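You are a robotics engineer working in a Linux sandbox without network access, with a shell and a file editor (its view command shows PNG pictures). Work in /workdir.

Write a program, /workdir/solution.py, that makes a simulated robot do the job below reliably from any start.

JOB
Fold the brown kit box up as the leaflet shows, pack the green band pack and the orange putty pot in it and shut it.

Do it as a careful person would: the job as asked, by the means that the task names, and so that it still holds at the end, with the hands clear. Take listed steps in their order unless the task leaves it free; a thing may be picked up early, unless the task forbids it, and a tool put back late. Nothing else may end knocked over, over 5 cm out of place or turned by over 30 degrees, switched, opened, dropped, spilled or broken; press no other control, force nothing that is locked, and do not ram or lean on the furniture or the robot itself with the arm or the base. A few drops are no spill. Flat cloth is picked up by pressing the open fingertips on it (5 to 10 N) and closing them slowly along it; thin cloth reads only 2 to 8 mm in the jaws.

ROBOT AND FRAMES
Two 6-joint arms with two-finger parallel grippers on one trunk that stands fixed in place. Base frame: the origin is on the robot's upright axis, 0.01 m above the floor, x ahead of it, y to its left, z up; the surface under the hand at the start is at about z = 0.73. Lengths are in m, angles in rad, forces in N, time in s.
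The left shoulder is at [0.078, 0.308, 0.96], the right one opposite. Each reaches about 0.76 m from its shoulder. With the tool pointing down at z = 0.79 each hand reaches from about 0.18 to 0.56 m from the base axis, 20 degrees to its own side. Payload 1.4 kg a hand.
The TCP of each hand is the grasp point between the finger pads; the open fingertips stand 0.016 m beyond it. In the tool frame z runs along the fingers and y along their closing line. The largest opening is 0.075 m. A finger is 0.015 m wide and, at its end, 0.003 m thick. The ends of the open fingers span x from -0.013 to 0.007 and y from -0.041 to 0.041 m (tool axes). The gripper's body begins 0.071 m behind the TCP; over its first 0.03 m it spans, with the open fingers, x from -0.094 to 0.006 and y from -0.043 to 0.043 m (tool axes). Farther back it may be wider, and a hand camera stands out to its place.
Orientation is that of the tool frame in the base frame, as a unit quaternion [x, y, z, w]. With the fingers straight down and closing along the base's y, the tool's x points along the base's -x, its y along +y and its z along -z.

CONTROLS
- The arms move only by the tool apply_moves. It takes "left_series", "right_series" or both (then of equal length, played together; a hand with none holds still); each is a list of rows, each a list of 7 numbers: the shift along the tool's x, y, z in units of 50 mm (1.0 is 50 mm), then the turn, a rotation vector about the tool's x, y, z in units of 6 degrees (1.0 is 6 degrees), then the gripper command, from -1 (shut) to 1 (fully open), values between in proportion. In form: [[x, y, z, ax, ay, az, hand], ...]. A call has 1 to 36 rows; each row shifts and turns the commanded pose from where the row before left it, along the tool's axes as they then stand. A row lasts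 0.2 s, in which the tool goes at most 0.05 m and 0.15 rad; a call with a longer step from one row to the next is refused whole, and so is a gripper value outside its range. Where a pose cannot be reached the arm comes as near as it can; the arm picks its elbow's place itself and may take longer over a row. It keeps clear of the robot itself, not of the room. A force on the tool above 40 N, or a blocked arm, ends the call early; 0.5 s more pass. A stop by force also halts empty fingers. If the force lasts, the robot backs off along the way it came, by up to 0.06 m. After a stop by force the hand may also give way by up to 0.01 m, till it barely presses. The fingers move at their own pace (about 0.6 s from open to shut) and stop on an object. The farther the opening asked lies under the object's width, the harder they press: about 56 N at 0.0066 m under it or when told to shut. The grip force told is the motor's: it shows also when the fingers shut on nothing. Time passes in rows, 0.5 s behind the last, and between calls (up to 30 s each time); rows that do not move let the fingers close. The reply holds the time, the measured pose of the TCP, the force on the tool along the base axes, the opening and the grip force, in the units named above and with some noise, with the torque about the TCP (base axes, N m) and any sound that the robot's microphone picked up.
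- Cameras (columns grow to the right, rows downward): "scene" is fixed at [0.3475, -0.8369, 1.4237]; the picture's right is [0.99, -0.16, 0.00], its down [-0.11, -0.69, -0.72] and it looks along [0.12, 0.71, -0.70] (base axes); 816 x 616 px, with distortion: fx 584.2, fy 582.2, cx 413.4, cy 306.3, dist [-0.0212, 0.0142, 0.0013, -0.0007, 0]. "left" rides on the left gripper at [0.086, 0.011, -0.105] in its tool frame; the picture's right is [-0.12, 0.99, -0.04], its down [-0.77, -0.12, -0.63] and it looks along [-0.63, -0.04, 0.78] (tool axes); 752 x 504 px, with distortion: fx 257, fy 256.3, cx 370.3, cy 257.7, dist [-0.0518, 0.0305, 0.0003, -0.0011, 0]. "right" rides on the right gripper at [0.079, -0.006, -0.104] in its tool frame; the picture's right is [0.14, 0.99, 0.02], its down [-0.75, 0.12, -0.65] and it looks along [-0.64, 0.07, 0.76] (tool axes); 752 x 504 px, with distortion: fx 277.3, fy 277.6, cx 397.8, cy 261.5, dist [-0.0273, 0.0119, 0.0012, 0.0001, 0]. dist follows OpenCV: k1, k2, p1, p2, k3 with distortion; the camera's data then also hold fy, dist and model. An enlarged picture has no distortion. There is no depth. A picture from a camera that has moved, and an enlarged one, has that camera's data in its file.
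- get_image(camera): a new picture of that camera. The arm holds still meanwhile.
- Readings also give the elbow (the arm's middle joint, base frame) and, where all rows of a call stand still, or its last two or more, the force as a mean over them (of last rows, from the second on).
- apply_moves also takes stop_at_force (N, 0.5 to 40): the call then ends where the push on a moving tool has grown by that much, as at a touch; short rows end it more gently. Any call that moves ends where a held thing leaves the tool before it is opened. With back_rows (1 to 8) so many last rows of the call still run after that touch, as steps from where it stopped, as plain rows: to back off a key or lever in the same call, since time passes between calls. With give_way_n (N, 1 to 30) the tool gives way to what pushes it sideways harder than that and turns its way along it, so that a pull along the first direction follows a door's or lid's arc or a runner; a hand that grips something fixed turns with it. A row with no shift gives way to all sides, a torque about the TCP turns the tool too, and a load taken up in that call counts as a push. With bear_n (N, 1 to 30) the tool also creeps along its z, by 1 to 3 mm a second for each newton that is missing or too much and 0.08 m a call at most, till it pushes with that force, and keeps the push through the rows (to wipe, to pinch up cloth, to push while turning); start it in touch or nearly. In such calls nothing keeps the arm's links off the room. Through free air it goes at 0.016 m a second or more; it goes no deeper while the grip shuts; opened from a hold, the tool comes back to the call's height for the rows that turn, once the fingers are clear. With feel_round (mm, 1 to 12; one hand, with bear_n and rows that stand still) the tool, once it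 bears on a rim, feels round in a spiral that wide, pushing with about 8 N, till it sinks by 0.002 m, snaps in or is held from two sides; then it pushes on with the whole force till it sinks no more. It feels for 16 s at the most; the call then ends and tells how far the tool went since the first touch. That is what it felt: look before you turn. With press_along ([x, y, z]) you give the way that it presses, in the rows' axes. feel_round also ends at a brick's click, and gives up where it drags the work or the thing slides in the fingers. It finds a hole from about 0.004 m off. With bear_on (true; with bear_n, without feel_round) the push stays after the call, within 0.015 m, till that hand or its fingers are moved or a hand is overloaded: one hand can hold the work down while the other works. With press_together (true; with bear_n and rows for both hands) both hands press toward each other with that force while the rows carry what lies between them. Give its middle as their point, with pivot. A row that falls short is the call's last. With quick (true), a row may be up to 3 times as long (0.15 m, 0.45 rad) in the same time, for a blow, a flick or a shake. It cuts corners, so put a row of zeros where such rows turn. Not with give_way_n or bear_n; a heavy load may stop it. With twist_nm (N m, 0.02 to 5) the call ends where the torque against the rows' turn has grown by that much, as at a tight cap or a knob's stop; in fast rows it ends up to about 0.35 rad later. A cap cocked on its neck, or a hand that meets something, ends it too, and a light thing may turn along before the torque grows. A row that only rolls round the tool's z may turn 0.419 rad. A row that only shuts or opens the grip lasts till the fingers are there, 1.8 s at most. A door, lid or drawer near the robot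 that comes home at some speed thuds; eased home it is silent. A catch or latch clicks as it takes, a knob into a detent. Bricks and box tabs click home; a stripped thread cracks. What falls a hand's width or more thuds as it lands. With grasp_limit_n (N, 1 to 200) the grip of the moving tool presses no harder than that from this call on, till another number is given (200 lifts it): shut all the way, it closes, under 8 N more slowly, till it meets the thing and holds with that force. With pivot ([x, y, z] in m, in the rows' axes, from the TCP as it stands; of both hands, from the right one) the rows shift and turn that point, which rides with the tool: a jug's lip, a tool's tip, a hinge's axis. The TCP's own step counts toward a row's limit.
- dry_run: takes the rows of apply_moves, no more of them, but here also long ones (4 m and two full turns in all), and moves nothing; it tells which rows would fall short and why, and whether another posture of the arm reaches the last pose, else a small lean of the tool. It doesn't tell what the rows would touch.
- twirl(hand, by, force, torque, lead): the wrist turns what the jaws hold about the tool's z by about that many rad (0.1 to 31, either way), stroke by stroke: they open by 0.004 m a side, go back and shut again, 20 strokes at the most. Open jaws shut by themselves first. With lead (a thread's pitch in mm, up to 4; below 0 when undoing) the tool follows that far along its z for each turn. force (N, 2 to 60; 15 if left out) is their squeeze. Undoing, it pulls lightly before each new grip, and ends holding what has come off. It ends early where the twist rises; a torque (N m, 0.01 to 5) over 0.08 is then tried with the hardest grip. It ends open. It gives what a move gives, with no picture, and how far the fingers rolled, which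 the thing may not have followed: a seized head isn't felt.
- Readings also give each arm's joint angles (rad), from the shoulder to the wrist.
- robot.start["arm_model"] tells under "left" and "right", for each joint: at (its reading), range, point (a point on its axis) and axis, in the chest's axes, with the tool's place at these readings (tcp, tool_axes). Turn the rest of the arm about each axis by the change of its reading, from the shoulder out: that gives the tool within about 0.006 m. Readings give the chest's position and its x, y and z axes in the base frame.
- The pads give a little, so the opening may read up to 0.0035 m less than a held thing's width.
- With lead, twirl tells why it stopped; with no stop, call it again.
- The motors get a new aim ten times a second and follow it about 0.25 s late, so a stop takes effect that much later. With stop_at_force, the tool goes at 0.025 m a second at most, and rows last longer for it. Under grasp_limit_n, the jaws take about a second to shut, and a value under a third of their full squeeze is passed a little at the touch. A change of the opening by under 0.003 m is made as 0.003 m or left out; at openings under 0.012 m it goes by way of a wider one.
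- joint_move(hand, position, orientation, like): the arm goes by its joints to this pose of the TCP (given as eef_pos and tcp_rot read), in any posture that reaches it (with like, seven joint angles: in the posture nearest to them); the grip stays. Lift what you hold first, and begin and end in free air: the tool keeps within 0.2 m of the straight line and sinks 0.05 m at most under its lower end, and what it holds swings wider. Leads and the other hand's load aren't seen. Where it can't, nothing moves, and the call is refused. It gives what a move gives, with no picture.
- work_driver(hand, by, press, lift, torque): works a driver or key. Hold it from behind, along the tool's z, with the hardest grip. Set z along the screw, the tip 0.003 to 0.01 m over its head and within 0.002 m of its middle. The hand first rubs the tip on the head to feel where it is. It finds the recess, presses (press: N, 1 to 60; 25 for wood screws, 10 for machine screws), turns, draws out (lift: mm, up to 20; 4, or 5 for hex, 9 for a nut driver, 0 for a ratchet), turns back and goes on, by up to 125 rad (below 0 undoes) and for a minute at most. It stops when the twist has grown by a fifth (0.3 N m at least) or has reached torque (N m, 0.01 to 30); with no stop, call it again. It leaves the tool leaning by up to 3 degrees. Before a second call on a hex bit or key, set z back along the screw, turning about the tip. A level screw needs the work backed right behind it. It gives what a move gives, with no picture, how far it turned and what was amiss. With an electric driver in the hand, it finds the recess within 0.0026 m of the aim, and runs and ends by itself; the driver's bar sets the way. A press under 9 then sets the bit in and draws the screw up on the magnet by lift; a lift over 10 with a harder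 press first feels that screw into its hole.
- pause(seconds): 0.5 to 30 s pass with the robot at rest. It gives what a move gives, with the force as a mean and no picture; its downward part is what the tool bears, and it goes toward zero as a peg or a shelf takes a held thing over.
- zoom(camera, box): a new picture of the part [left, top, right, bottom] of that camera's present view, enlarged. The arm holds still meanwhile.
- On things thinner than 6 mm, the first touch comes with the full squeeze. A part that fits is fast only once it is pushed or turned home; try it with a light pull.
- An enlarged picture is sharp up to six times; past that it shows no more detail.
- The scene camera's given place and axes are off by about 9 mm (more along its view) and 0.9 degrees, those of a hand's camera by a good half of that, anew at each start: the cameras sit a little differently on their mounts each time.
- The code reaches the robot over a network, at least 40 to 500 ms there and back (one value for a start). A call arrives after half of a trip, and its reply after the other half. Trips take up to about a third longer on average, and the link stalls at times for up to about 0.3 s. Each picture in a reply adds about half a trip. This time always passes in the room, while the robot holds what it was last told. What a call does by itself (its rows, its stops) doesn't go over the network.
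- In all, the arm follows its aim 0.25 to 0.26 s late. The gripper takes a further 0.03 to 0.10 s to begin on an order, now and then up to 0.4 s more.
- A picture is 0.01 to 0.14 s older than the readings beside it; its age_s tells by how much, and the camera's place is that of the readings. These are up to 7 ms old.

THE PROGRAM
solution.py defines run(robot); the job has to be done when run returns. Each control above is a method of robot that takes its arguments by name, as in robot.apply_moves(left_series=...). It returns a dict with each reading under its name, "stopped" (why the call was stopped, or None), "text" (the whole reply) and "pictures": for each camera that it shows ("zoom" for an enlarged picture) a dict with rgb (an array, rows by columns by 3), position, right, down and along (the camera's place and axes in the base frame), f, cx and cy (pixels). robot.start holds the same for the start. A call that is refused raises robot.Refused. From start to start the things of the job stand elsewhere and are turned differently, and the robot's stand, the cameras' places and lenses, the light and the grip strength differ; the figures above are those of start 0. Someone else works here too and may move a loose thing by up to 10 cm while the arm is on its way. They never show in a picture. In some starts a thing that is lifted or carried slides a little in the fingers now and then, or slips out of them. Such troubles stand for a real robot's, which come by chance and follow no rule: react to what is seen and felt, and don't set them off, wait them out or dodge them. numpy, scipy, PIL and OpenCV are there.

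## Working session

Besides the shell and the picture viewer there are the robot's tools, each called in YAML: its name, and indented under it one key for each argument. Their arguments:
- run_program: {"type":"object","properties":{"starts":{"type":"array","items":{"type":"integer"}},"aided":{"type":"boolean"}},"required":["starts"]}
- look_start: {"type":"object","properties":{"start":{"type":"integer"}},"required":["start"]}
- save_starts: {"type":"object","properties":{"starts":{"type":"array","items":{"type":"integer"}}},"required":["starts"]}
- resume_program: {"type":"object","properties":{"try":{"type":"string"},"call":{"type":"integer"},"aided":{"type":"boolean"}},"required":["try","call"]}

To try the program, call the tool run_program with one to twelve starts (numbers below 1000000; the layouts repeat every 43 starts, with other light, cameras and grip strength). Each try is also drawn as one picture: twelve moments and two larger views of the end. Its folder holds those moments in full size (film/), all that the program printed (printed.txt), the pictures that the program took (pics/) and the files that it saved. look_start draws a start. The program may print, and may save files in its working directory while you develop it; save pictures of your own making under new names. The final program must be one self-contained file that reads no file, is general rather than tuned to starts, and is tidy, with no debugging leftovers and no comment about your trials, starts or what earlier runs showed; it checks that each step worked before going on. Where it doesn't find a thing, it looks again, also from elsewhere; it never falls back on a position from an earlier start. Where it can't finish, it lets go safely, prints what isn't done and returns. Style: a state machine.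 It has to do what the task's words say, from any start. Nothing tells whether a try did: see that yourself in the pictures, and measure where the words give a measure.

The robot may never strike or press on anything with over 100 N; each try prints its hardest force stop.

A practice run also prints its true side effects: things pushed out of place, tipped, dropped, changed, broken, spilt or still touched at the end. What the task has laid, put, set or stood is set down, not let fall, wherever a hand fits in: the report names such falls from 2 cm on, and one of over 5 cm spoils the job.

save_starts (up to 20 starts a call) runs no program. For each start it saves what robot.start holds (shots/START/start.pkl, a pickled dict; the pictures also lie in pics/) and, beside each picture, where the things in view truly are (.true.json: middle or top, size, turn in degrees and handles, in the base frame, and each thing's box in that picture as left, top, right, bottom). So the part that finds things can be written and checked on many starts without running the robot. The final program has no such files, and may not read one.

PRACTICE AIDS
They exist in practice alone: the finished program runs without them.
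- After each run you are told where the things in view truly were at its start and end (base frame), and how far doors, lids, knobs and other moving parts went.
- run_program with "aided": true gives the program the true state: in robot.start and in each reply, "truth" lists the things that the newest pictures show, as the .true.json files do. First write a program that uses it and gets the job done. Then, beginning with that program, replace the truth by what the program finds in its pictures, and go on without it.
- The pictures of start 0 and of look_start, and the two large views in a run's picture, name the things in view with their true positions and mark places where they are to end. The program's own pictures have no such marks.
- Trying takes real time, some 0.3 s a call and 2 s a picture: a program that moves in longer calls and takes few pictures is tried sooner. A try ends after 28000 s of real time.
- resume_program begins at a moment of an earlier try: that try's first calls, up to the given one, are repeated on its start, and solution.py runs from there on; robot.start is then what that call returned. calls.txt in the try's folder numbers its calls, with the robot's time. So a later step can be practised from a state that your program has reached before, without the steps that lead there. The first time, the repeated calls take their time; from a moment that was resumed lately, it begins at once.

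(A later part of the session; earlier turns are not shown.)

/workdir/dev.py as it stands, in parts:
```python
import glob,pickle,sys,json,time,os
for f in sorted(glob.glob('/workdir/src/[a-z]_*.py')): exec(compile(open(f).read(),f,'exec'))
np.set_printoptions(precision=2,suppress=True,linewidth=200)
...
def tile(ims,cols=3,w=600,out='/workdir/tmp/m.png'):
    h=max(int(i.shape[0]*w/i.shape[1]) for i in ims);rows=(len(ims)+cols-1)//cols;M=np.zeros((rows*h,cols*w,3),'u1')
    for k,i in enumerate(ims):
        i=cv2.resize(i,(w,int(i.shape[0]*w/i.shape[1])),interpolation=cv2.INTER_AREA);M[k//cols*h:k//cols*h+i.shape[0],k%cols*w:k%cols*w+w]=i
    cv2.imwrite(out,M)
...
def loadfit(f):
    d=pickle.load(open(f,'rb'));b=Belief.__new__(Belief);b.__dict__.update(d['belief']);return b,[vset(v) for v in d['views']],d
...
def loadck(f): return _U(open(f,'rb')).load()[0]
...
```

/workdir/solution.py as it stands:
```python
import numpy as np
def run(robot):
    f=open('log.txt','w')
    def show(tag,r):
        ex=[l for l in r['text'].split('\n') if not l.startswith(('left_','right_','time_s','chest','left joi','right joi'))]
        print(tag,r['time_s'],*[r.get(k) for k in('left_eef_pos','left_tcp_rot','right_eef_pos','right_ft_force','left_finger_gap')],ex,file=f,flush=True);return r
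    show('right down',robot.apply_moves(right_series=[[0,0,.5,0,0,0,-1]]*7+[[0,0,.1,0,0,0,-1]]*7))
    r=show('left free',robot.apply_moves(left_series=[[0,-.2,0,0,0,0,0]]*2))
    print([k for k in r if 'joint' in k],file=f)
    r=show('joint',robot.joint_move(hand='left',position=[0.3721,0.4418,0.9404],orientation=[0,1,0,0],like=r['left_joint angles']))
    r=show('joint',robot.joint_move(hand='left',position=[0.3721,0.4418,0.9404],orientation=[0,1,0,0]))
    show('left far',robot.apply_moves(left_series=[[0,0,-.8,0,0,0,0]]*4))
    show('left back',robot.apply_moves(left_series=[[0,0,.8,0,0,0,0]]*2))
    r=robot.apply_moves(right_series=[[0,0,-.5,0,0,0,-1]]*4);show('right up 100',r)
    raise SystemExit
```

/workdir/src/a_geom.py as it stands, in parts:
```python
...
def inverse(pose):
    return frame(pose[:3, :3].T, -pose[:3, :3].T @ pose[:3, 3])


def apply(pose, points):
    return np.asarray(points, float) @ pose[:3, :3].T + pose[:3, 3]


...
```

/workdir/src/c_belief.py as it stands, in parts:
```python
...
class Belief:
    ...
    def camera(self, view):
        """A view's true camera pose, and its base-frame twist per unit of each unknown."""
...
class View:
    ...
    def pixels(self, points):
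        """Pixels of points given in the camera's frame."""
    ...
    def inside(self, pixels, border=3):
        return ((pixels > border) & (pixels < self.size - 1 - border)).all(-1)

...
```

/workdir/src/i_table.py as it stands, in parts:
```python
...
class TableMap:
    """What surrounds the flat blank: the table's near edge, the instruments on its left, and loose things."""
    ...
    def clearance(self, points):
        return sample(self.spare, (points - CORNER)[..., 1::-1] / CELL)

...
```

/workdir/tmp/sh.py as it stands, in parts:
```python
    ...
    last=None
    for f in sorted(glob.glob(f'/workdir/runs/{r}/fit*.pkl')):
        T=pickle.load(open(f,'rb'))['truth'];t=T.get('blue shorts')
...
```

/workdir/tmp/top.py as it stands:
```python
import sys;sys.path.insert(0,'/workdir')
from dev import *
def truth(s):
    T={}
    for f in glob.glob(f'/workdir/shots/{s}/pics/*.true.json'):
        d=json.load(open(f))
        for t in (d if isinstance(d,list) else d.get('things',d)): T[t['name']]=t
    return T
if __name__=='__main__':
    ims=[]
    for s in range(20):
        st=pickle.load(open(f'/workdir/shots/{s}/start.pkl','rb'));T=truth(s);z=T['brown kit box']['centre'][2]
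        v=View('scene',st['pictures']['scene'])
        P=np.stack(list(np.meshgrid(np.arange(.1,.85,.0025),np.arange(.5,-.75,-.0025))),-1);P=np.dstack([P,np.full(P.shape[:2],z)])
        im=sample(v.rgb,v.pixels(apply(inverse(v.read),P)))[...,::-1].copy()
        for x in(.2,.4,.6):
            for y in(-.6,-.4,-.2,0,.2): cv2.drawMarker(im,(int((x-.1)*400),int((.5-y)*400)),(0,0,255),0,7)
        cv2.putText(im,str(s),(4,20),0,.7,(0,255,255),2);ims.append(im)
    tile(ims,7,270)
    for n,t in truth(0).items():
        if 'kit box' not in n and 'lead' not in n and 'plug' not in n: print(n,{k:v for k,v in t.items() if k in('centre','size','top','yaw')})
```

```bash
cd /workdir; cat > tmp/t12.py <<'EOF'
import sys;sys.path.insert(0,'/workdir')
from dev import *
A=[]
for r,c in(('073_start1',(0.384,-0.5,0.75)),('073_start7',(0.293,-0.47,0.735)),('073_start0',(0.41,-0.51,0.733))):
    out=[]
    for f in sorted(glob.glob(f'/workdir/runs/{r}/fit*.pkl'))[:12]:
        b,V,d=loadfit(f)
        print(r,f[-7:-4],[(n,d['truth'][n]['now']) for n in('lid','flap') if n in d['truth']],end=';')
        for v in V:
            cam=b.camera(v)[0];p=apply(inverse(cam),np.array([c]));px=v.pixels(p)[0]
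            if p[0,2]>0 and v.inside(px[None])[0] and not v.hidden[int(px[1]),int(px[0])]:
                s=v.focal[0]/p[0,2]*.09
                out.append((s,f[-7:-4]+v.name,cv2.resize(cv2.getRectSubPix(v.rgb[...,::-1].copy(),(int(2*s),int(1.5*s)),tuple(px)),(400,300),interpolation=cv2.INTER_CUBIC)))
    out=sorted(sorted(out,key=lambda o:-o[0])[:4],key=lambda o:o[1])
    for s,n,im in (out*4)[:4]: cv2.putText(im,n,(4,20),0,.6,(0,255,255),2);A.append(im)
tile(A,4,400)
EOF
rm -f tmp/m.png; python3 tmp/t12.py | cut -c1-1200
```

```text
073_start1 010 [];073_start1 018 [];073_start1 025 [('lid', 0.5), ('flap', 0.0)];073_start1 036 [('lid', 0.5)];073_start1 049 [('lid', 0.5)];073_start1 051 [('lid', 0.5)];073_start1 063 [('lid', 0.5)];073_start1 067 [('lid', 0.5)];073_start1 076 [];073_start1 093 [];073_start1 103 [('lid', 0.3), ('flap', -1.0)];073_start1 108 [('lid', 0.5), ('flap', -0.6)];073_start7 010 [];073_start7 018 [];073_start7 024 [('lid', 0.5), ('flap', 0.1)];073_start7 034 [('lid', 0.5)];073_start7 046 [('lid', 0.5)];073_start7 051 [('lid', 0.5)];073_start7 061 [('lid', 0.6)];073_start7 077 [('lid', 0.6)];073_start7 091 [('lid', 0.4), ('flap', 0.1)];073_start7 103 [('lid', 0.3)];073_start7 111 [('lid', 0.3), ('flap', 0.1)];073_start7 117 [('lid', 0.3), ('flap', 0.2)];073_start0 010 [];073_start0 018 [];073_start0 023 [('lid', 0.4), ('flap', 0.1)];073_start0 034 [];073_start0 044 [];073_start0 046 [];073_start0 060 [];073_start0 071 [('lid', 0.2), ('flap', 0.5)];073_start0 076 [('lid', 0.4), ('flap', 0.3)];073_start0 079 [('lid', 0.4)];073_start0 087 [];073_start0 101 [];
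```

View /workdir/tmp/m.png

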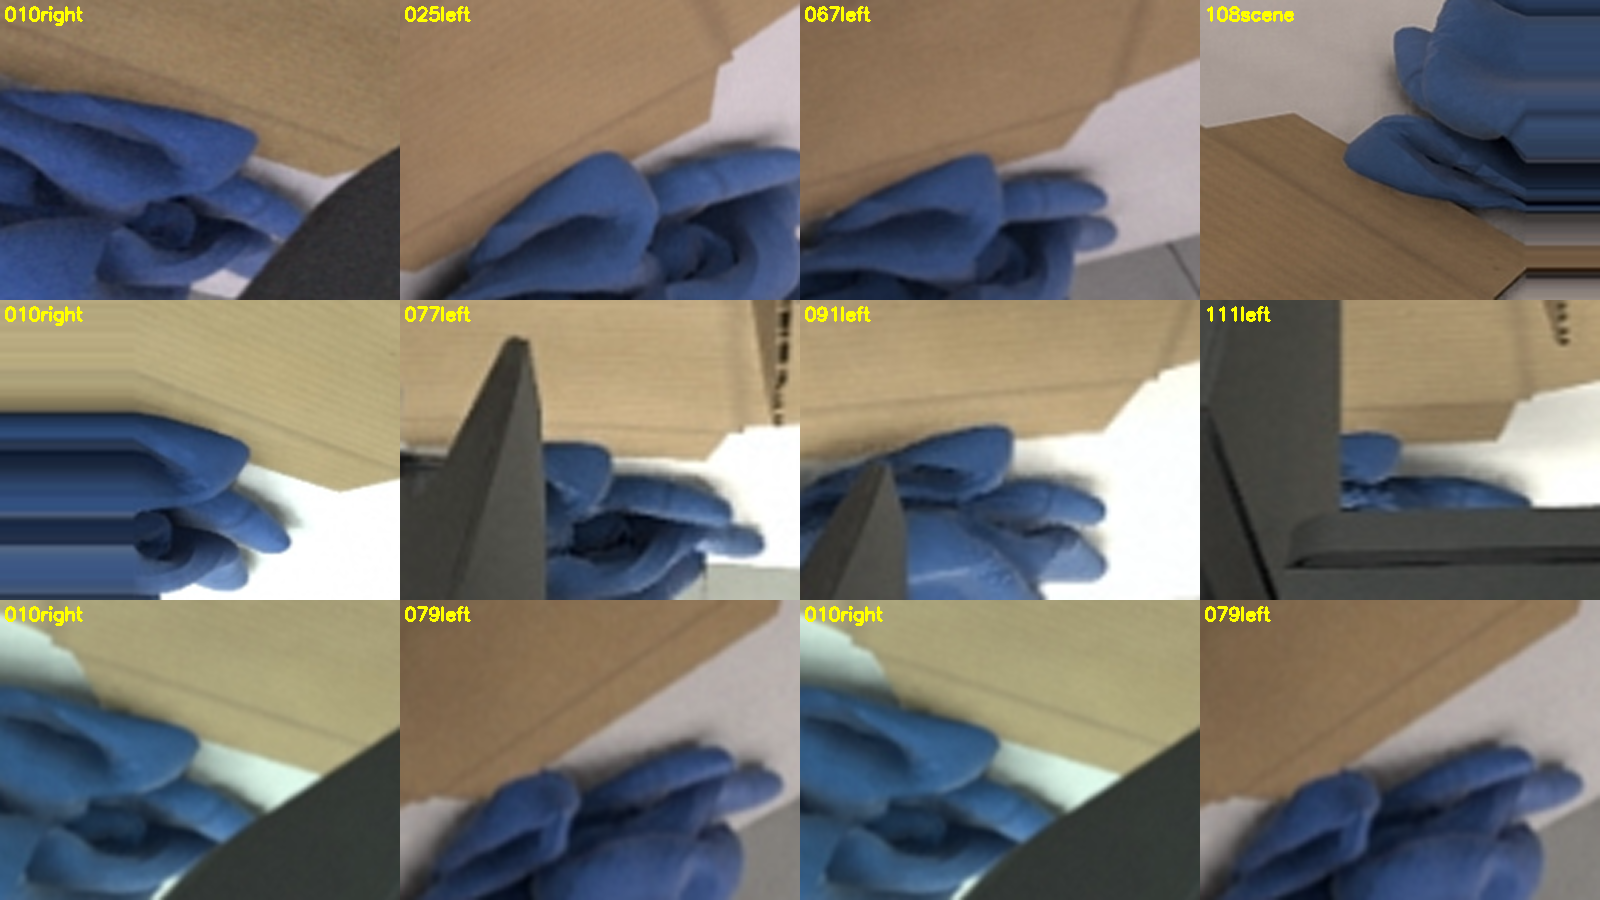

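```bash
cd /workdir; sed -n '/^def fit_box/,/^def find_fing/p' src/d_fit.py; sed -n '/^def guesses/,$p' src/d_fit.py | head -50; sed -n '/def angles/,$p' src/c_belief.py | head -90; for r in 072:1 072:17 073:0 073:13 073:3 073:1; do ./L $r 0 215 -v | grep -E 'drive|near=|far=|Push' | awk '/Push/{p=1;print $3,$4} /drive/{d=$0} /^#[0-9]+ t/{if($3)t=$3" "$4} /fit/&&p&&d{print "  ",d,"|",t,"|",$0;p=0;d=""}' | cut -c1-150; done
```

```text
def fit_box(belief, views, rounds=8):
    """Updates the belief from pictures; gives the found and the sketched lengths of outline and of inner edges."""
    size = len(belief.mean)
    play = np.tile([0.0004] * 3 + [0.003] * 3, len(views))
    prior = np.r_[belief.mean, np.zeros(len(play))]
    cov = np.zeros((len(prior),) * 2)
    cov[:size, :size], cov[size:, size:] = belief.cov, np.diag(play ** 2)
    scales = np.sqrt(np.diag(cov))
    stiffness = np.linalg.inv(cov / np.outer(scales, scales)) / np.outer(scales, scales)
    state = prior.copy()
    for turn in range(rounds):
        parts, lengths = [], np.zeros((2, 2))
        for number, view in enumerate(views):
            own = size + 6 * number + np.arange(6)
            camera, camera_slopes = belief.camera(view)
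            camera = camera @ twist(state[own])
            sketch = Sketch(view, inverse(camera) @ belief.box, belief.angles)
            if len(sketch.points) < 10:
                continue
            pull = np.stack([((view.pixels(sketch.points + d * 1e-5) - sketch.pixels)
                              * sketch.normal).sum(1) * 1e5 for d in np.eye(3)], 1) @ camera[:3, :3].T
            wrench = np.c_[pull, np.cross(apply(camera, sketch.points), pull)]
            slopes = np.zeros((len(pull), len(state)))
            slopes[:, :size] = -wrench @ camera_slopes
            slopes[:, own] = -wrench @ twist_columns(camera[:3, :3], camera[:3, 3])
            slopes[:, belief.part["box"]] = wrench @ twist_columns(np.eye(3), belief.box[:3, 3])
            hinges = np.array([twist_columns(f[:3, :3], apply(f, PANELS[n].hinge))[:, 3:] @ PANELS[n].axis
                               for n, f in zip(HINGES, camera @ sketch.frames[1:])]).T
            slopes[:, belief.part["angles"]] = np.radians(wrench @ hinges) * CARRIED[sketch.panel]
            spread = np.sqrt(((slopes @ cov) * slopes).sum(1))
            spread = np.minimum(spread, 20) * 0.55 ** turn + 0.4 + 0.3 * MM * sketch.scale
            reach = int(min(2.5 * spread.max(), 50)) + 2
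            strength = edge_strength(view, sketch, reach)
            steps = np.arange(-reach, reach + 1)
            liked = strength * np.exp(-0.5 * (steps / (2 * spread[:, None] + 1)) ** 2)
            peak = (strength[:, 1:-1] >= strength[:, :-2]) & (strength[:, 1:-1] >= strength[:, 2:])
            best, rows = (liked[:, 1:-1] * peak).argmax(1) + 1, np.arange(len(pull))
            low, top, high = (strength[rows, best + k] for k in (-1, 0, 1))
            miss = steps[best] + np.clip((low - high) / np.minimum(2 * (low - 2 * top + high), -1e-6), -1, 1)
            noise = (1.0 + 0.9 * MM * sketch.scale) * np.where(sketch.free, 1, 1.5 + sketch.crease)
            trust = np.clip((top - 0.1) / 0.3, 0, 1) * sketch.weight / noise ** 2
            parts.append((slopes, miss, trust, spread))
            met = (top > 0.15) & (np.abs(miss) < 1 + MM * sketch.scale)
            lengths += [[sketch.weight[kind & met].sum(), sketch.weight[kind].sum()] for kind in (sketch.free, ~sketch.free)]
            view.debug = sketch, miss, top, met
        if not parts:
            return lengths
        slopes, miss, trust, spread = (np.concatenate(p) for p in zip(*parts))
        change = np.zeros(len(state))
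        for slack in (3, 2, 1.4):
            weight = trust / (1 + ((miss - slopes @ change) / (slack * spread)) ** 2) ** 2
            normal = stiffness + slopes.T @ (slopes * weight[:, None])
            change = np.linalg.solve(normal, slopes.T @ (weight * miss) + stiffness @ (prior - state))
        state = state + change
        belief.mean = state[:size].copy()
    posterior = np.linalg.inv(normal * np.outer(scales, scales)) * np.outer(scales, scales)
    belief.cov = (posterior + posterior.T)[:size, :size] / 2
    return lengths


def guesses(before, folds):
    """Angles to be tried, with their unlikeliness: all mixtures of listed angles, or shares of the expected folds."""
    if any(isinstance(angles, tuple) for angles in folds.values()):
        return [(dict(zip(folds, angles)), 0) for angles in itertools.product(*folds.values())]
    change = sum(abs(angle - before[name]) for name, angle in folds.items())
    return [({name: before[name] + share * (angle - before[name]) for name, angle in folds.items()}, 2 * abs(share - 1))
            for share in (np.linspace(0, 1.4, int(change / 9) + 3) if folds else [1])]


def search_folds(belief, views, folds):
    """Fits the box for several guesses of how far the expected folds have come.

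    Gives the best one's score, the share of its edges that was found, and its belief.
    """
    fits = []
    for angles, unlikeliness in guesses(belief.angles, folds):
        guess = copy.deepcopy(belief)
        for name, angle in angles.items():
            guess.expect(name, angle, 7)
        found, sketched = fit_box(guess, views).T
        score = (2 * found - sketched) @ (2, 1) - unlikeliness
        fits.append((score, found @ (2, 1) / (sketched @ (2, 1) + 20), guess))
    best = max(fits, key=lambda fit: fit[0])
    for score, _, rival in fits:
        for name in folds:
            if score > best[0] - 5 and abs(rival.angles[name] - best[2].angles[name]) > 10:
                best[2].expect(name, best[2].angles[name], 10)
    return best
def guesses(before, folds):
    """Angles to be tried, with their unlikeliness: all mixtures of listed angles, or shares of the expected folds."""
    if any(isinstance(angles, tuple) for angles in folds.values()):
        return [(dict(zip(folds, angles)), 0) for angles in itertools.product(*folds.values())]
    change = sum(abs(angle - before[name]) for name, angle in folds.items())
    return [({name: before[name] + share * (angle - before[name]) for name, angle in folds.items()}, 2 * abs(share - 1))
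            for share in (np.linspace(0, 1.4, int(change / 9) + 3) if folds else [1])]


def search_folds(belief, views, folds):
    """Fits the box for several guesses of how far the expected folds have come.

    Gives the best one's score, the share of its edges that was found, and its belief.
    """
    fits = []
    for angles, unlikeliness in guesses(belief.angles, folds):
        guess = copy.deepcopy(belief)
        for name, angle in angles.items():
            guess.expect(name, angle, 7)
        found, sketched = fit_box(guess, views).T
        score = (2 * found - sketched) @ (2, 1) - unlikeliness
        fits.append((score, found @ (2, 1) / (sketched @ (2, 1) + 20), guess))
    best = max(fits, key=lambda fit: fit[0])
    for score, _, rival in fits:
        for name in folds:
            if score > best[0] - 5 and abs(rival.angles[name] - best[2].angles[name]) > 10:
                best[2].expect(name, best[2].angles[name], 10)
    return best
    def angles(self):
        return dict(zip(HINGES, self.values("angles")))

    def index(self, hinge):
        return self.part["angles"][HINGES.index(hinge)]

    def doubt(self, hinge):
        return np.sqrt(self.cov[self.index(hinge), self.index(hinge)])

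    def forget(self, index, value, spread):
        self.mean[index] = value
        self.cov[index, :] = self.cov[:, index] = 0
        self.cov[index, index] = spread ** 2

    def expect(self, hinge, degrees, spread):
        self.forget(self.index(hinge), degrees, spread)

    def expect_box(self, x, y, yaw, spread, turn):
        self.forget(0, x, spread)
        self.forget(1, y, spread)
        self.forget(5, np.radians(yaw), np.radians(turn))

    def loosen_box(self, spread, turn):
        self.expect_box(*self.box[:2, 3], self.yaw, spread, turn)

    def links(self, hand, read):
        """The true link frames when the tool is read at this pose."""
        joints = solve_joints(hand, read)[0]
        joints = (joints + self.values(hand + " sag") * weight_torques(hand, joints)
                  + self.values(hand + " gain") * (joints - JOINT_USUAL))
        errors = self.values(hand + " links").reshape(6, 6)
        out, pose = [], frame(None, SHOULDER[hand])
        for point, axis, angle, error in zip(JOINT_POINTS, JOINT_AXES, joints, errors):
            rot = rodrigues(error[3:]) @ rodrigues(axis * angle)
            pose = pose @ frame(rot, point + error[:3] - rot @ point)
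            out.append(pose)
        return out

    def true_pose(self, hand, read):
        solved = forward(hand, solve_joints(hand, read)[0])
        return self.links(hand, read)[-1] @ TOOL_AT_ZERO @ inverse(solved) @ read

    def read_pose(self, hand, true):
        """The reading at which the tool truly has this pose."""
        read = true
        for _ in range(3):
            read = read @ inverse(self.true_pose(hand, read)) @ true
        return read

    def tool_slopes(self, hand, read):
        """The tool's base-frame twist per unit of each unknown."""
        slopes = np.zeros((6, len(self.mean)))
        columns = [twist_columns(link[:3, :3], apply(link, point))
                   for link, point in zip(self.links(hand, read), JOINT_POINTS)]
        slopes[:, self.part[hand + " links"]] = np.hstack(columns)
        about_axes = np.array([c[:, 3:] @ a for c, a in zip(columns, JOINT_AXES)]).T
        joints = solve_joints(hand, read)[0]
        slopes[:, self.part[hand + " sag"]] = about_axes * weight_torques(hand, joints)
        slopes[:, self.part[hand + " gain"]] = about_axes * (joints - JOINT_USUAL)
        return slopes

    def camera(self, view):
        """A view's true camera pose, and its base-frame twist per unit of each unknown."""
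        if view.name == "scene":
            pose, slopes = view.read, np.zeros((6, len(self.mean)))
        else:
            read = view.read @ inverse(self.mount[view.name])
            pose = self.true_pose(view.name, read) @ self.mount[view.name]
            slopes = self.tool_slopes(view.name, read)
        pose = pose @ twist(self.values(view.name))
        slopes[:, self.part[view.name]] = twist_columns(pose[:3, :3], pose[:3, 3])
        return pose, slopes

    def measure(self, slopes, misses, noise):
        slopes = np.atleast_2d(slopes)
        spread = slopes @ self.cov @ slopes.T + np.eye(len(slopes)) * noise ** 2
        gain = self.cov @ slopes.T @ np.linalg.inv(spread)
        self.mean = self.mean + gain @ np.atleast_1d(misses)
        self.cov = self.cov - gain @ spread @ gain.T


# ----------------------------------------------------------------------------
# Pictures
# ----------------------------------------------------------------------------

def nearest_rotation(axes):
    left, _, right = np.linalg.svd(np.array(axes, float).T)
    return left @ right


Push right
   #80 drive 76 82 3.4 5 | 98 88 2.8 4 | 104 96 3.8 5 | 112 119 4.6 4 | 135 138 3.9 3 |  | #88 fit r 0.84 [363 -182] -3 d [-5 2 1] -1 far=80/80 CK
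Push right
   #143 drive 76 83 3.4 2 | 99 98 2.7 0 | 114 113 2.8 0 | 129 129 2.9 1 | 138 138 2.9 1 |  | #151 fit r 0.72 [404 -120] 6 d [-5 3 4] 0 near=79/78 CK C
Push left
   #80 drive 76 83 3.4 7 | 99 102 2.7 5 | 118 121 2.4 4 | 136 140 2.1 4 |  | #87 fit l 0.89 [291 -78] -18 d [0 4 -0] 1 far=78/77 CK
Push right
   #138 drive 76 85 3.4 1 | 101 102 2.5 0 | 118 116 2.4 1 | 132 130 2.6 1 | 143 139 2.8 1 | 143 139 3.2 1 | 143 140 3.6 1 | 143 141 3.9 1 |  | #149 fi
Push right
   #51 drive 76 81 3.4 2 | 97 100 2.9 2 | 116 119 2.6 2 | 135 137 2.3 2 | 146 142 2.1 2 | 146 144 2.5 2 |  | #60 fit r 0.76 [380 -175] 14 d [-13 0 -1]
Push right
   #129 drive 76 84 3.4 2 | 100 107 2.6 3 | 123 124 1.9 2 | 140 139 1.8 3 | 149 143 1.9 3 | 149 145 2.5 3 | 149 146 2.9 3 | 149 145 3.2 3 | 149 145 3.
Push right
   #64 drive 76 80 3.4 4 | 96 100 3.0 5 | 116 121 2.6 5 | 137 138 2.1 4 | 146 141 2.0 4 | 146 142 2.5 4 | 146 143 2.9 4 | 146 143 3.2 5 | 146 143 3.5 
Push right
   #101 drive 97 120 3.4 4 | 136 134 1.1 2 | 150 138 1.3 5 | 154 141 2.5 5 | 157 145 3.8 5 | 158 148 5.0 5 | 158 149 6.0 5 | 158 153 6.9 4 | 158 152 7
Push right
   #157 drive 76 83 3.4 2 | 99 101 2.7 2 | 117 120 2.5 1 | 136 134 2.2 1 | 148 140 2.4 3 | 148 140 3.2 3 | 148 142 4.0 3 | 148 142 4.6 3 | 148 144 5.2
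Push right
   #62 drive 76 77 3.4 3 | 93 98 3.3 4 | 114 118 2.8 4 | 134 139 2.4 3 | 146 143 1.9 2 | 146 144 2.2 2 |  | #72 fit r 0.77 [416 -91] -30 d [-9 2 2] 0 
Push right
   #112 drive 76 86 3.4 4 | 102 108 2.4 4 | 124 125 1.8 4 | 141 139 1.7 4 | 155 145 1.9 4 | 155 146 2.9 5 | 155 149 3.8 5 | 155 151 4.4 5 | 155 151 4.
Push right
   #81 drive 76 82 3.4 4 | 98 89 2.8 3 | 105 104 3.7 3 | 120 131 3.8 2 | 146 140 2.7 2 | 146 142 3.3 2 | 146 143 3.7 3 | 146 143 4.0 2 | 146 145 4.3 2
Push right
   #168 drive 76 84 3.4 2 | 100 104 2.6 2 | 120 119 2.2 2 | 135 134 2.3 2 | 138 138 2.4 2 |  | #176 fit r 0.64 [404 -123] 5 d [-4 -0 2] -1 near=79/78 
```

```bash
cd /workdir; python3 - <<'EOF'
import re,glob,numpy as np
L=[]
for f in glob.glob('runs/0[5-7]*/log.txt'):
    for l in open(f):
        m=re.search(r'(left|right) tip .* lag \[(.*?)\] F \[(.*?)\] gap ([\d.]+).*tilt \[(.*?)\]',l)
        if m: L.append((round(np.linalg.norm([float(x) for x in m[2].split()])),m[4],' '.join(m[3].split()),' '.join(m[5].split())))
L.sort();print(len(L),*L[-14:],sep='\n')
EOF
grep -l blocked runs/*/log.txt; grep -h -B3 blocked runs/0[0-6]*/log.txt | cut -c1-200 | head -20; sed -n 1,72p src/b_box.py | grep -v '^$' | head -62; cat fake.py
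```

```text
542
(70, '0.0', '2.7 -4.3 24.2', '-3.5 28.')
(70, '49.6', '-14. -2.4 12.2', '-7.4 -11.4')
(71, '40.9', '9.6 -0.1 2.', '8.2 -6.4')
(72, '48.3', '11. -0.4 3.4', '8.7 -11.8')
(72, '50.2', '10.5 0.4 0.', '7.4 0.4')
(72, '52.1', '10.6 0.2 4.6', '9.1 -11.9')
(72, '55.4', '17.1 0.8 2.3', '8.4 -8.7')
(73, '60.2', '-18.6 -2.1 10.4', '-7. 1.')
(75, '0.0', '2.5 -3.7 22.6', '-19.9 2.2')
(75, '61.2', '12.9 -0.7 -0.7', '8.1 3.')
(80, '0.0', '1.3 -3.6 21.7', '2.8 35.1')
(82, '58.1', '-13.3 -0.9 13.2', '-7.8 3.6')
(83, '0.0', '0.6 -2.5 21.', '-11.2 9.6')
(90, '0.0', '0.8 -5.2 23.5', '6.8 22.')
runs/073_start1/log.txt
# ----------------------------------------------------------------------------
# The box: origin in the middle of its floor, y to the front wall, x to the far side
# ----------------------------------------------------------------------------
HALF_CARD = 1.5 * MM
class Panel:
    """A stiff panel of the blank: its hinge and its outline, in mm, as the blank lies flat."""
    def __init__(self, parent, hinge, outward, outline):
        self.parent = parent
        self.outward = np.asarray(outward, float)
        self.hinge = self.outward * hinge * MM
        self.axis = np.cross(self.outward, Z)
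        points = np.array([(x, y, 0.0) for x, y in outline]) * MM
        area = np.cross(points, np.roll(points, -1, 0))[:, 2].sum()
        self.outline = points if area > 0 else points[::-1]
        self.length = ((points - self.hinge) @ self.outward).max()
        self.slab = block(*zip(points.min(0) - HALF_CARD * Z, points.max(0) + HALF_CARD * Z))
        self.hinge = self.hinge + self.axis * (self.slab.mean(0) @ self.axis)
        self.pivot = pivot(self.hinge, self.axis)
    def spot(self, out, along=0.0, up=0.0):
        """The point so far out from the hinge's middle, along the hinge and above the card's middle."""
        return self.hinge + out * self.outward + along * self.axis + up * Z
def make_panels():
    def mirrored(half):
        return half + [(-x, y) for x, y in half[::-1]]
    def flipped(points, sx, sy=1):
        return [(sx * x, sy * y) for x, y in points]
    side = [(91.5, -78), (143.2, -78), (143.2, 78), (91.5, 78)]
    ear = [(94.6, 78), (141.5, 78), (141.5, 117), (131.4, 137), (94.6, 137)]
    wing = [(87.2, -140.7), (93.3, -140.9), (103.5, -147.5), (116, -161), (124.6, -174.7),
            (132.5, -190), (132.5, -263.5), (87.2, -281.5)]
    panels = {
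        "floor": Panel(None, 0, Y, mirrored([(91.5, -81.5), (91.5, 81.5)])),
        "front": Panel("floor", 81.5, Y, mirrored([(91.3, 81.5), (91.3, 134.5)])),
        "rim": Panel("front", 134.5, Y, mirrored([(87.6, 134.5), (87.6, 141.4)])),
        "inner": Panel("rim", 141.4, Y, mirrored([(87.6, 141.4), (84.5, 189.8)])),
        "back": Panel("floor", 81.5, -Y, mirrored([(91.3, -81.5), (91.3, -134.6)])),
        "lid": Panel("back", 134.6, -Y, mirrored([(87.2, -134.6), (87.2, -287.3)])),
        "flap": Panel("lid", 287.3, -Y, mirrored([(83.3, -287.3), (71.3, -333)])),
    }
    for name, sx in (("near", -1), ("far", 1)):
        panels[name] = Panel("floor", 91.5, sx * X, flipped(side, sx))
        panels[name + " front ear"] = Panel(name, 78, Y, flipped(ear, sx))
        panels[name + " back ear"] = Panel(name, 78, -Y, flipped(ear, sx, -1))
        panels[name + " wing"] = Panel("lid", 87.2, sx * X, flipped(wing, sx))
    return panels
PANELS = make_panels()
HINGES = [name for name in PANELS if name != "floor"]
def panel_frame(name, angles):
    """The move from a panel's place in the flat blank to its folded place."""
    if name == "floor":
        return IDENTITY
    panel = PANELS[name]
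    return panel_frame(panel.parent, angles) @ turned(panel.pivot, math.radians(angles.get(name, 0.0)))
def panel_frames(angles):
    return {name: panel_frame(name, angles) for name in PANELS}
"""offline kinematic stand-in: python3 fake.py starts... (uses solution.py); no physics, no vision"""
import os;os.environ["OMP_NUM_THREADS"]=os.environ["OPENBLAS_NUM_THREADS"]="1"
import sys,pickle,glob,json,os,time
import numpy as np
from scipy.spatial.transform import Rotation as Ro
def load(s):
    os.makedirs(f'/workdir/tmp/fake{s}',exist_ok=True);os.chdir(f'/workdir/tmp/fake{s}')
    G={'__name__':'sol'};exec(compile(open('/workdir/solution.py').read(),'/workdir/solution.py','exec'),G)
    st=pickle.load(open(f'/workdir/shots/{s}/start.pkl','rb'));T={}
    for f in glob.glob(f'/workdir/shots/{s}/pics/*.true.json'):
        d=json.load(open(f))
        for t in (d if isinstance(d,list) else d.get('things',d)): T[t['name']]=t
    st['truth']=list(T.values())
    class R:
        start=st;Refused=BlockingIOError
        def __init__(s): s.r={k:v for k,v in st.items() if k!='truth'};s.r['text']='';s.r['stopped']=None;s.r['pictures']=dict(st['pictures'],zoom=st['pictures']['scene'])
        def apply_moves(s,**a):
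            s.r=dict(s.r)
            for h in('left','right'):
                rows=a.get(h+'_series',[])
                for row in rows:
                    assert np.linalg.norm(row[:3])<=1.001 and np.linalg.norm(row[3:6])*6<=8.6,row
                    q=Ro.from_quat(s.r[h+'_tcp_rot']);s.r[h+'_eef_pos']=s.r[h+'_eef_pos']+q.apply(row[:3])*.05
                    s.r[h+'_tcp_rot']=(q*Ro.from_rotvec(np.radians(row[3:6])*6)).as_quat();s.r[h+'_finger_gap']=(row[6]+1)/2*.075
                    if (lambda q,st:st<-.004 or (q<G['JOINT_LOW']-.02).any() or (q>G['JOINT_HIGH']+.02).any())(*G['solve_joints'](h,G['frame'](Ro.from_quat(s.r[h+'_tcp_rot']).as_matrix(),s.r[h+'_eef_pos']))): G['log']('FAKE SHORT',h,G['solve_joints'](h,G['frame'](Ro.from_quat(s.r[h+'_tcp_rot']).as_matrix(),s.r[h+'_eef_pos'])))
                if rows: n=len(rows)
            s.r['time_s']=round(s.r['time_s']+n*.2+1,1);return s.r
        def get_image(s,**a): return s.r
        zoom=pause=get_image
    G['fit_box']=lambda b,v,*a,**k:[(100,100)]*len(v);G['find_fingertips']=lambda *a:True;G['save']=lambda *a:0
    Rig=G['Rig'];Rig.picture=lambda s,n:s.scene
    Rig.land=lambda s,h,p,*a,**k:s.move(h,[p]);Rig.felt_height=lambda *a:0
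    G['FAKE']=True;G['START']=s
    if os.path.exists('/workdir/exp/fakehooks.py'): exec(compile(open('/workdir/exp/fakehooks.py').read(),'/workdir/exp/fakehooks.py','exec'),G)
    return G,R()
def one(s):
    G,r=load(s);t=time.time();G['run'](r);G['_log'].close()
    L=open('log.txt').read().split('\n')
    rooms=[l.split()[2:4] if ' roomiest ' in l else l.split()[-2:] for l in L if ' stand ' in l or ' roomiest ' in l and 'Grip' not in l and 'Peer' not in l]
    out=f"{s} cpu{time.time()-t:.0f} t{r.r['time_s']:.0f} n{G['_N'][0]} short{sum('FAKE SHORT' in l for l in L)} shifts{sum('Grip' in l for l in L)} "+' '.join(f'{float(x):.0f}' for x,c in rooms)
    if any('Traceback' in l for l in L): out+='\n   '+' > '.join(l.split(', ')[-1][3:]+':'+l.split(', ')[-2][5:] for l in L if l.startswith('  File'))+' '+[l for l in L if l.strip()][-1]
    return out+"".join("\n   "+' '.join(l.split())[:190] for l,m in zip(L,L[1:]) if " roomiest -" in l and float(l.split()[2])<-3 or 'TROUBLE' in l and 'no room' not in l)
if __name__=='__main__':
    from multiprocessing import Pool
    for o in Pool(2).imap(one,[int(a) for a in sys.argv[1:]] or range(20)): print(o,flush=True)
```

```bash
cd /workdir; cat > tmp/t13.py <<'EOF'
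import sys;sys.path.insert(0,'/workdir/tmp')
from top import *
A=[]
for s,r in[(s,'071') for s in(1,3,4,5,7,8,10,12,14,17)]+[(13,'073'),(0,'073')]:
    g=loadck(sorted(glob.glob(f'/workdir/runs/{r}_start{s}/ck*'))[0]);b=g.belief;T=truth(s)
    M=TableMap(b,g.views) if r=='071' else g.map
    print(s,[(n[:5],T[n]['centre'][:2],T[n]['yaw'],round(float(M.clearance(np.array([T[n]['centre']]))[0])*1000)) for n in('green band pack','orange putty pot')],[(k[0],(p[:,:2].min(0)*100).round().tolist(),(p[:,:2].max(0)*100).round().tolist()) for k,p in M.pieces.items() if k[0]=='flat'])
g=loadck('/workdir/runs/073_start1/ck760.pkl');b,V,d=loadfit('/workdir/runs/073_start1/fit763.pkl');v=V[0]
rays,plain=g.items[1].rays(v);im=v.rgb[...,::-1].copy();p=v.pixels(rays).round().astype(int);im[p[::3,1],p[::3,0]]=255,0,255;tile([im],1,600)
EOF
rm -f tmp/m.png; python3 tmp/t13.py; cat exp/fakehooks.py
```

```text
1 [('green', [0.562, 0.032], 136.0, -64), ('orang', [0.577, -0.098], 116.0, -32)] [('flat', [76.0, -11.0], [89.0, 4.0]), ('flat', [75.0, -46.0], [91.0, -34.0]), ('flat', [74.0, -31.0], [92.0, -16.0]), ('flat', [50.0, -13.0], [64.0, 10.0])]
3 [('green', [0.636, 0.085], -70.0, -53), ('orang', [0.671, -0.005], -156.0, -45)] [('flat', [80.0, -27.0], [94.0, -12.0]), ('flat', [79.0, -45.0], [93.0, -32.0]), ('flat', [58.0, -7.0], [72.0, 17.0])]
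4 [('green', [0.607, 0.01], -83.0, -51), ('orang', [0.64, -0.081], -60.0, -56)] [('flat', [79.0, -46.0], [94.0, -36.0]), ('flat', [78.0, -12.0], [87.0, -4.0]), ('flat', [77.0, -35.0], [94.0, -13.0]), ('flat', [56.0, -16.0], [70.0, 8.0])]
5 [('green', [0.614, 0.173], 96.0, -46), ('orang', [0.596, 0.072], -12.0, -37)] [('flat', [80.0, -20.0], [94.0, -9.0]), ('flat', [53.0, 3.0], [68.0, 26.0])]
7 [('green', [0.514, 0.027], 102.0, -47), ('orang', [0.531, -0.071], 116.0, -39)] [('flat', [66.0, -24.0], [76.0, -13.0]), ('flat', [61.0, -37.0], [76.0, -27.0]), ('flat', [60.0, -62.0], [74.0, -44.0]), ('flat', [42.0, -12.0], [57.0, 12.0])]
8 [('green', [0.519, -0.016], 83.0, -61), ('orang', [0.52, -0.129], -70.0, -56)] [('flat', [76.0, -26.0], [87.0, -16.0]), ('flat', [66.0, -38.0], [80.0, -28.0]), ('flat', [61.0, -54.0], [72.0, -42.0]), ('flat', [45.0, -19.0], [59.0, 4.0])]
10 [('green', [0.686, -0.003], -87.0, -57), ('orang', [0.675, -0.12], -61.0, -32)] [('flat', [60.0, -15.0], [74.0, 9.0])]
12 [('green', [0.686, 0.11], -92.0, -50), ('orang', [0.701, 0.01], 167.0, -51)] [('flat', [64.0, -6.0], [76.0, 17.0])]
14 [('green', [0.55, -0.056], -134.0, -62), ('orang', [0.532, -0.176], -48.0, -29)] [('flat', [75.0, -26.0], [84.0, -19.0]), ('flat', [69.0, -56.0], [84.0, -30.0]), ('flat', [49.0, -20.0], [62.0, 2.0])]
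17 [('green', [0.578, 0.037], -101.0, -56), ('orang', [0.548, -0.053], 44.0, -51)] [('flat', [75.0, 3.0], [86.0, 11.0]), ('flat', [72.0, -13.0], [88.0, -1.0]), ('flat', [71.0, -28.0], [88.0, -20.0]), ('flat', [49.0, -10.0], [63.0, 13.0])]
13 [('green', [0.637, 0.04], -50.0, -60), ('orang', [0.635, -0.067], -7.0, -39)] [('flat', [82.0, -36.0], [94.0, -27.0]), ('flat', [81.0, -22.0], [94.0, -9.0]), ('flat', [55.0, -12.0], [71.0, 12.0])]
0 [('green', [0.556, 0.026], 94.0, -63), ('orang', [0.591, -0.101], 96.0, -18)] [('flat', [81.0, -11.0], [88.0, -2.0]), ('flat', [78.0, -31.0], [94.0, -15.0]), ('flat', [75.0, -43.0], [89.0, -33.0]), ('flat', [49.0, -14.0], [62.0, 10.0])]
import glob
_gap=Rig.gap
Rig.gap=lambda s,h:max(_gap(s,h),.0045,getattr(s,'_w',{}).get(h,0))
def _take_in(s,views,folds):
    for n,a in folds.items(): s.belief.expect(n,90 if folds.get('lid')==85 else a,1)
    for n in HINGES: s.belief.expect(n,s.belief.angles[n],1)
    s.expected={}
Rig.take_in=_take_in;fine=ang=lambda *a:0
def _survey(s):
    T=_truth(s.robot.start);g=restore(s.robot,sorted(glob.glob(f'/workdir/runs/071_start{START}/ck0[012]*'))[0][14:]);s.belief=g.belief
    s.map=TableMap(g.belief,g.views) if hasattr(g,'views') else g.map;s.obstacles=dict(s.map.pieces)
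    for it in s.items: t=T[it.name];it.pose=frame(spin(Z,t['yaw']),(*t['centre'][:2],s.table+.01));s.sight(it,[])
    for h in HANDS: s.park(h)
    return s.sides
_survey.__doc__='s';Job.survey=_survey
def _sight(s,it,v): s.obstacles[it.name]=apply(it.pose,it.body);return True
Packer.sight=_sight;Packer.check_grip=lambda s:0
_tk=Packer.take;_sd=Packer.set_down;_dr=Packer.drag
def _take(s,it):
    s._w=dict.fromkeys(HANDS,it.size[1])
    try: _tk(s,it)
    finally: s._w={s.taken.hand:it.size[1]} if s.taken else {}
def _set(s,*a): s._w={};_sd(s,*a)
def _drag(s,it):
    _dr(s,it);it.pose=shifted(it.pose,-.03*X)@frame(spin(Z,-25*np.sign(it.pose[0,0]*it.pose[1,0])))
Packer.take=_take;Packer.set_down=_set;Packer.drag=_drag
_bd=Hands.bear_down
def _b(s,*a): _bd(s,*a);s.heard='click'
Hands.bear_down=_b
```

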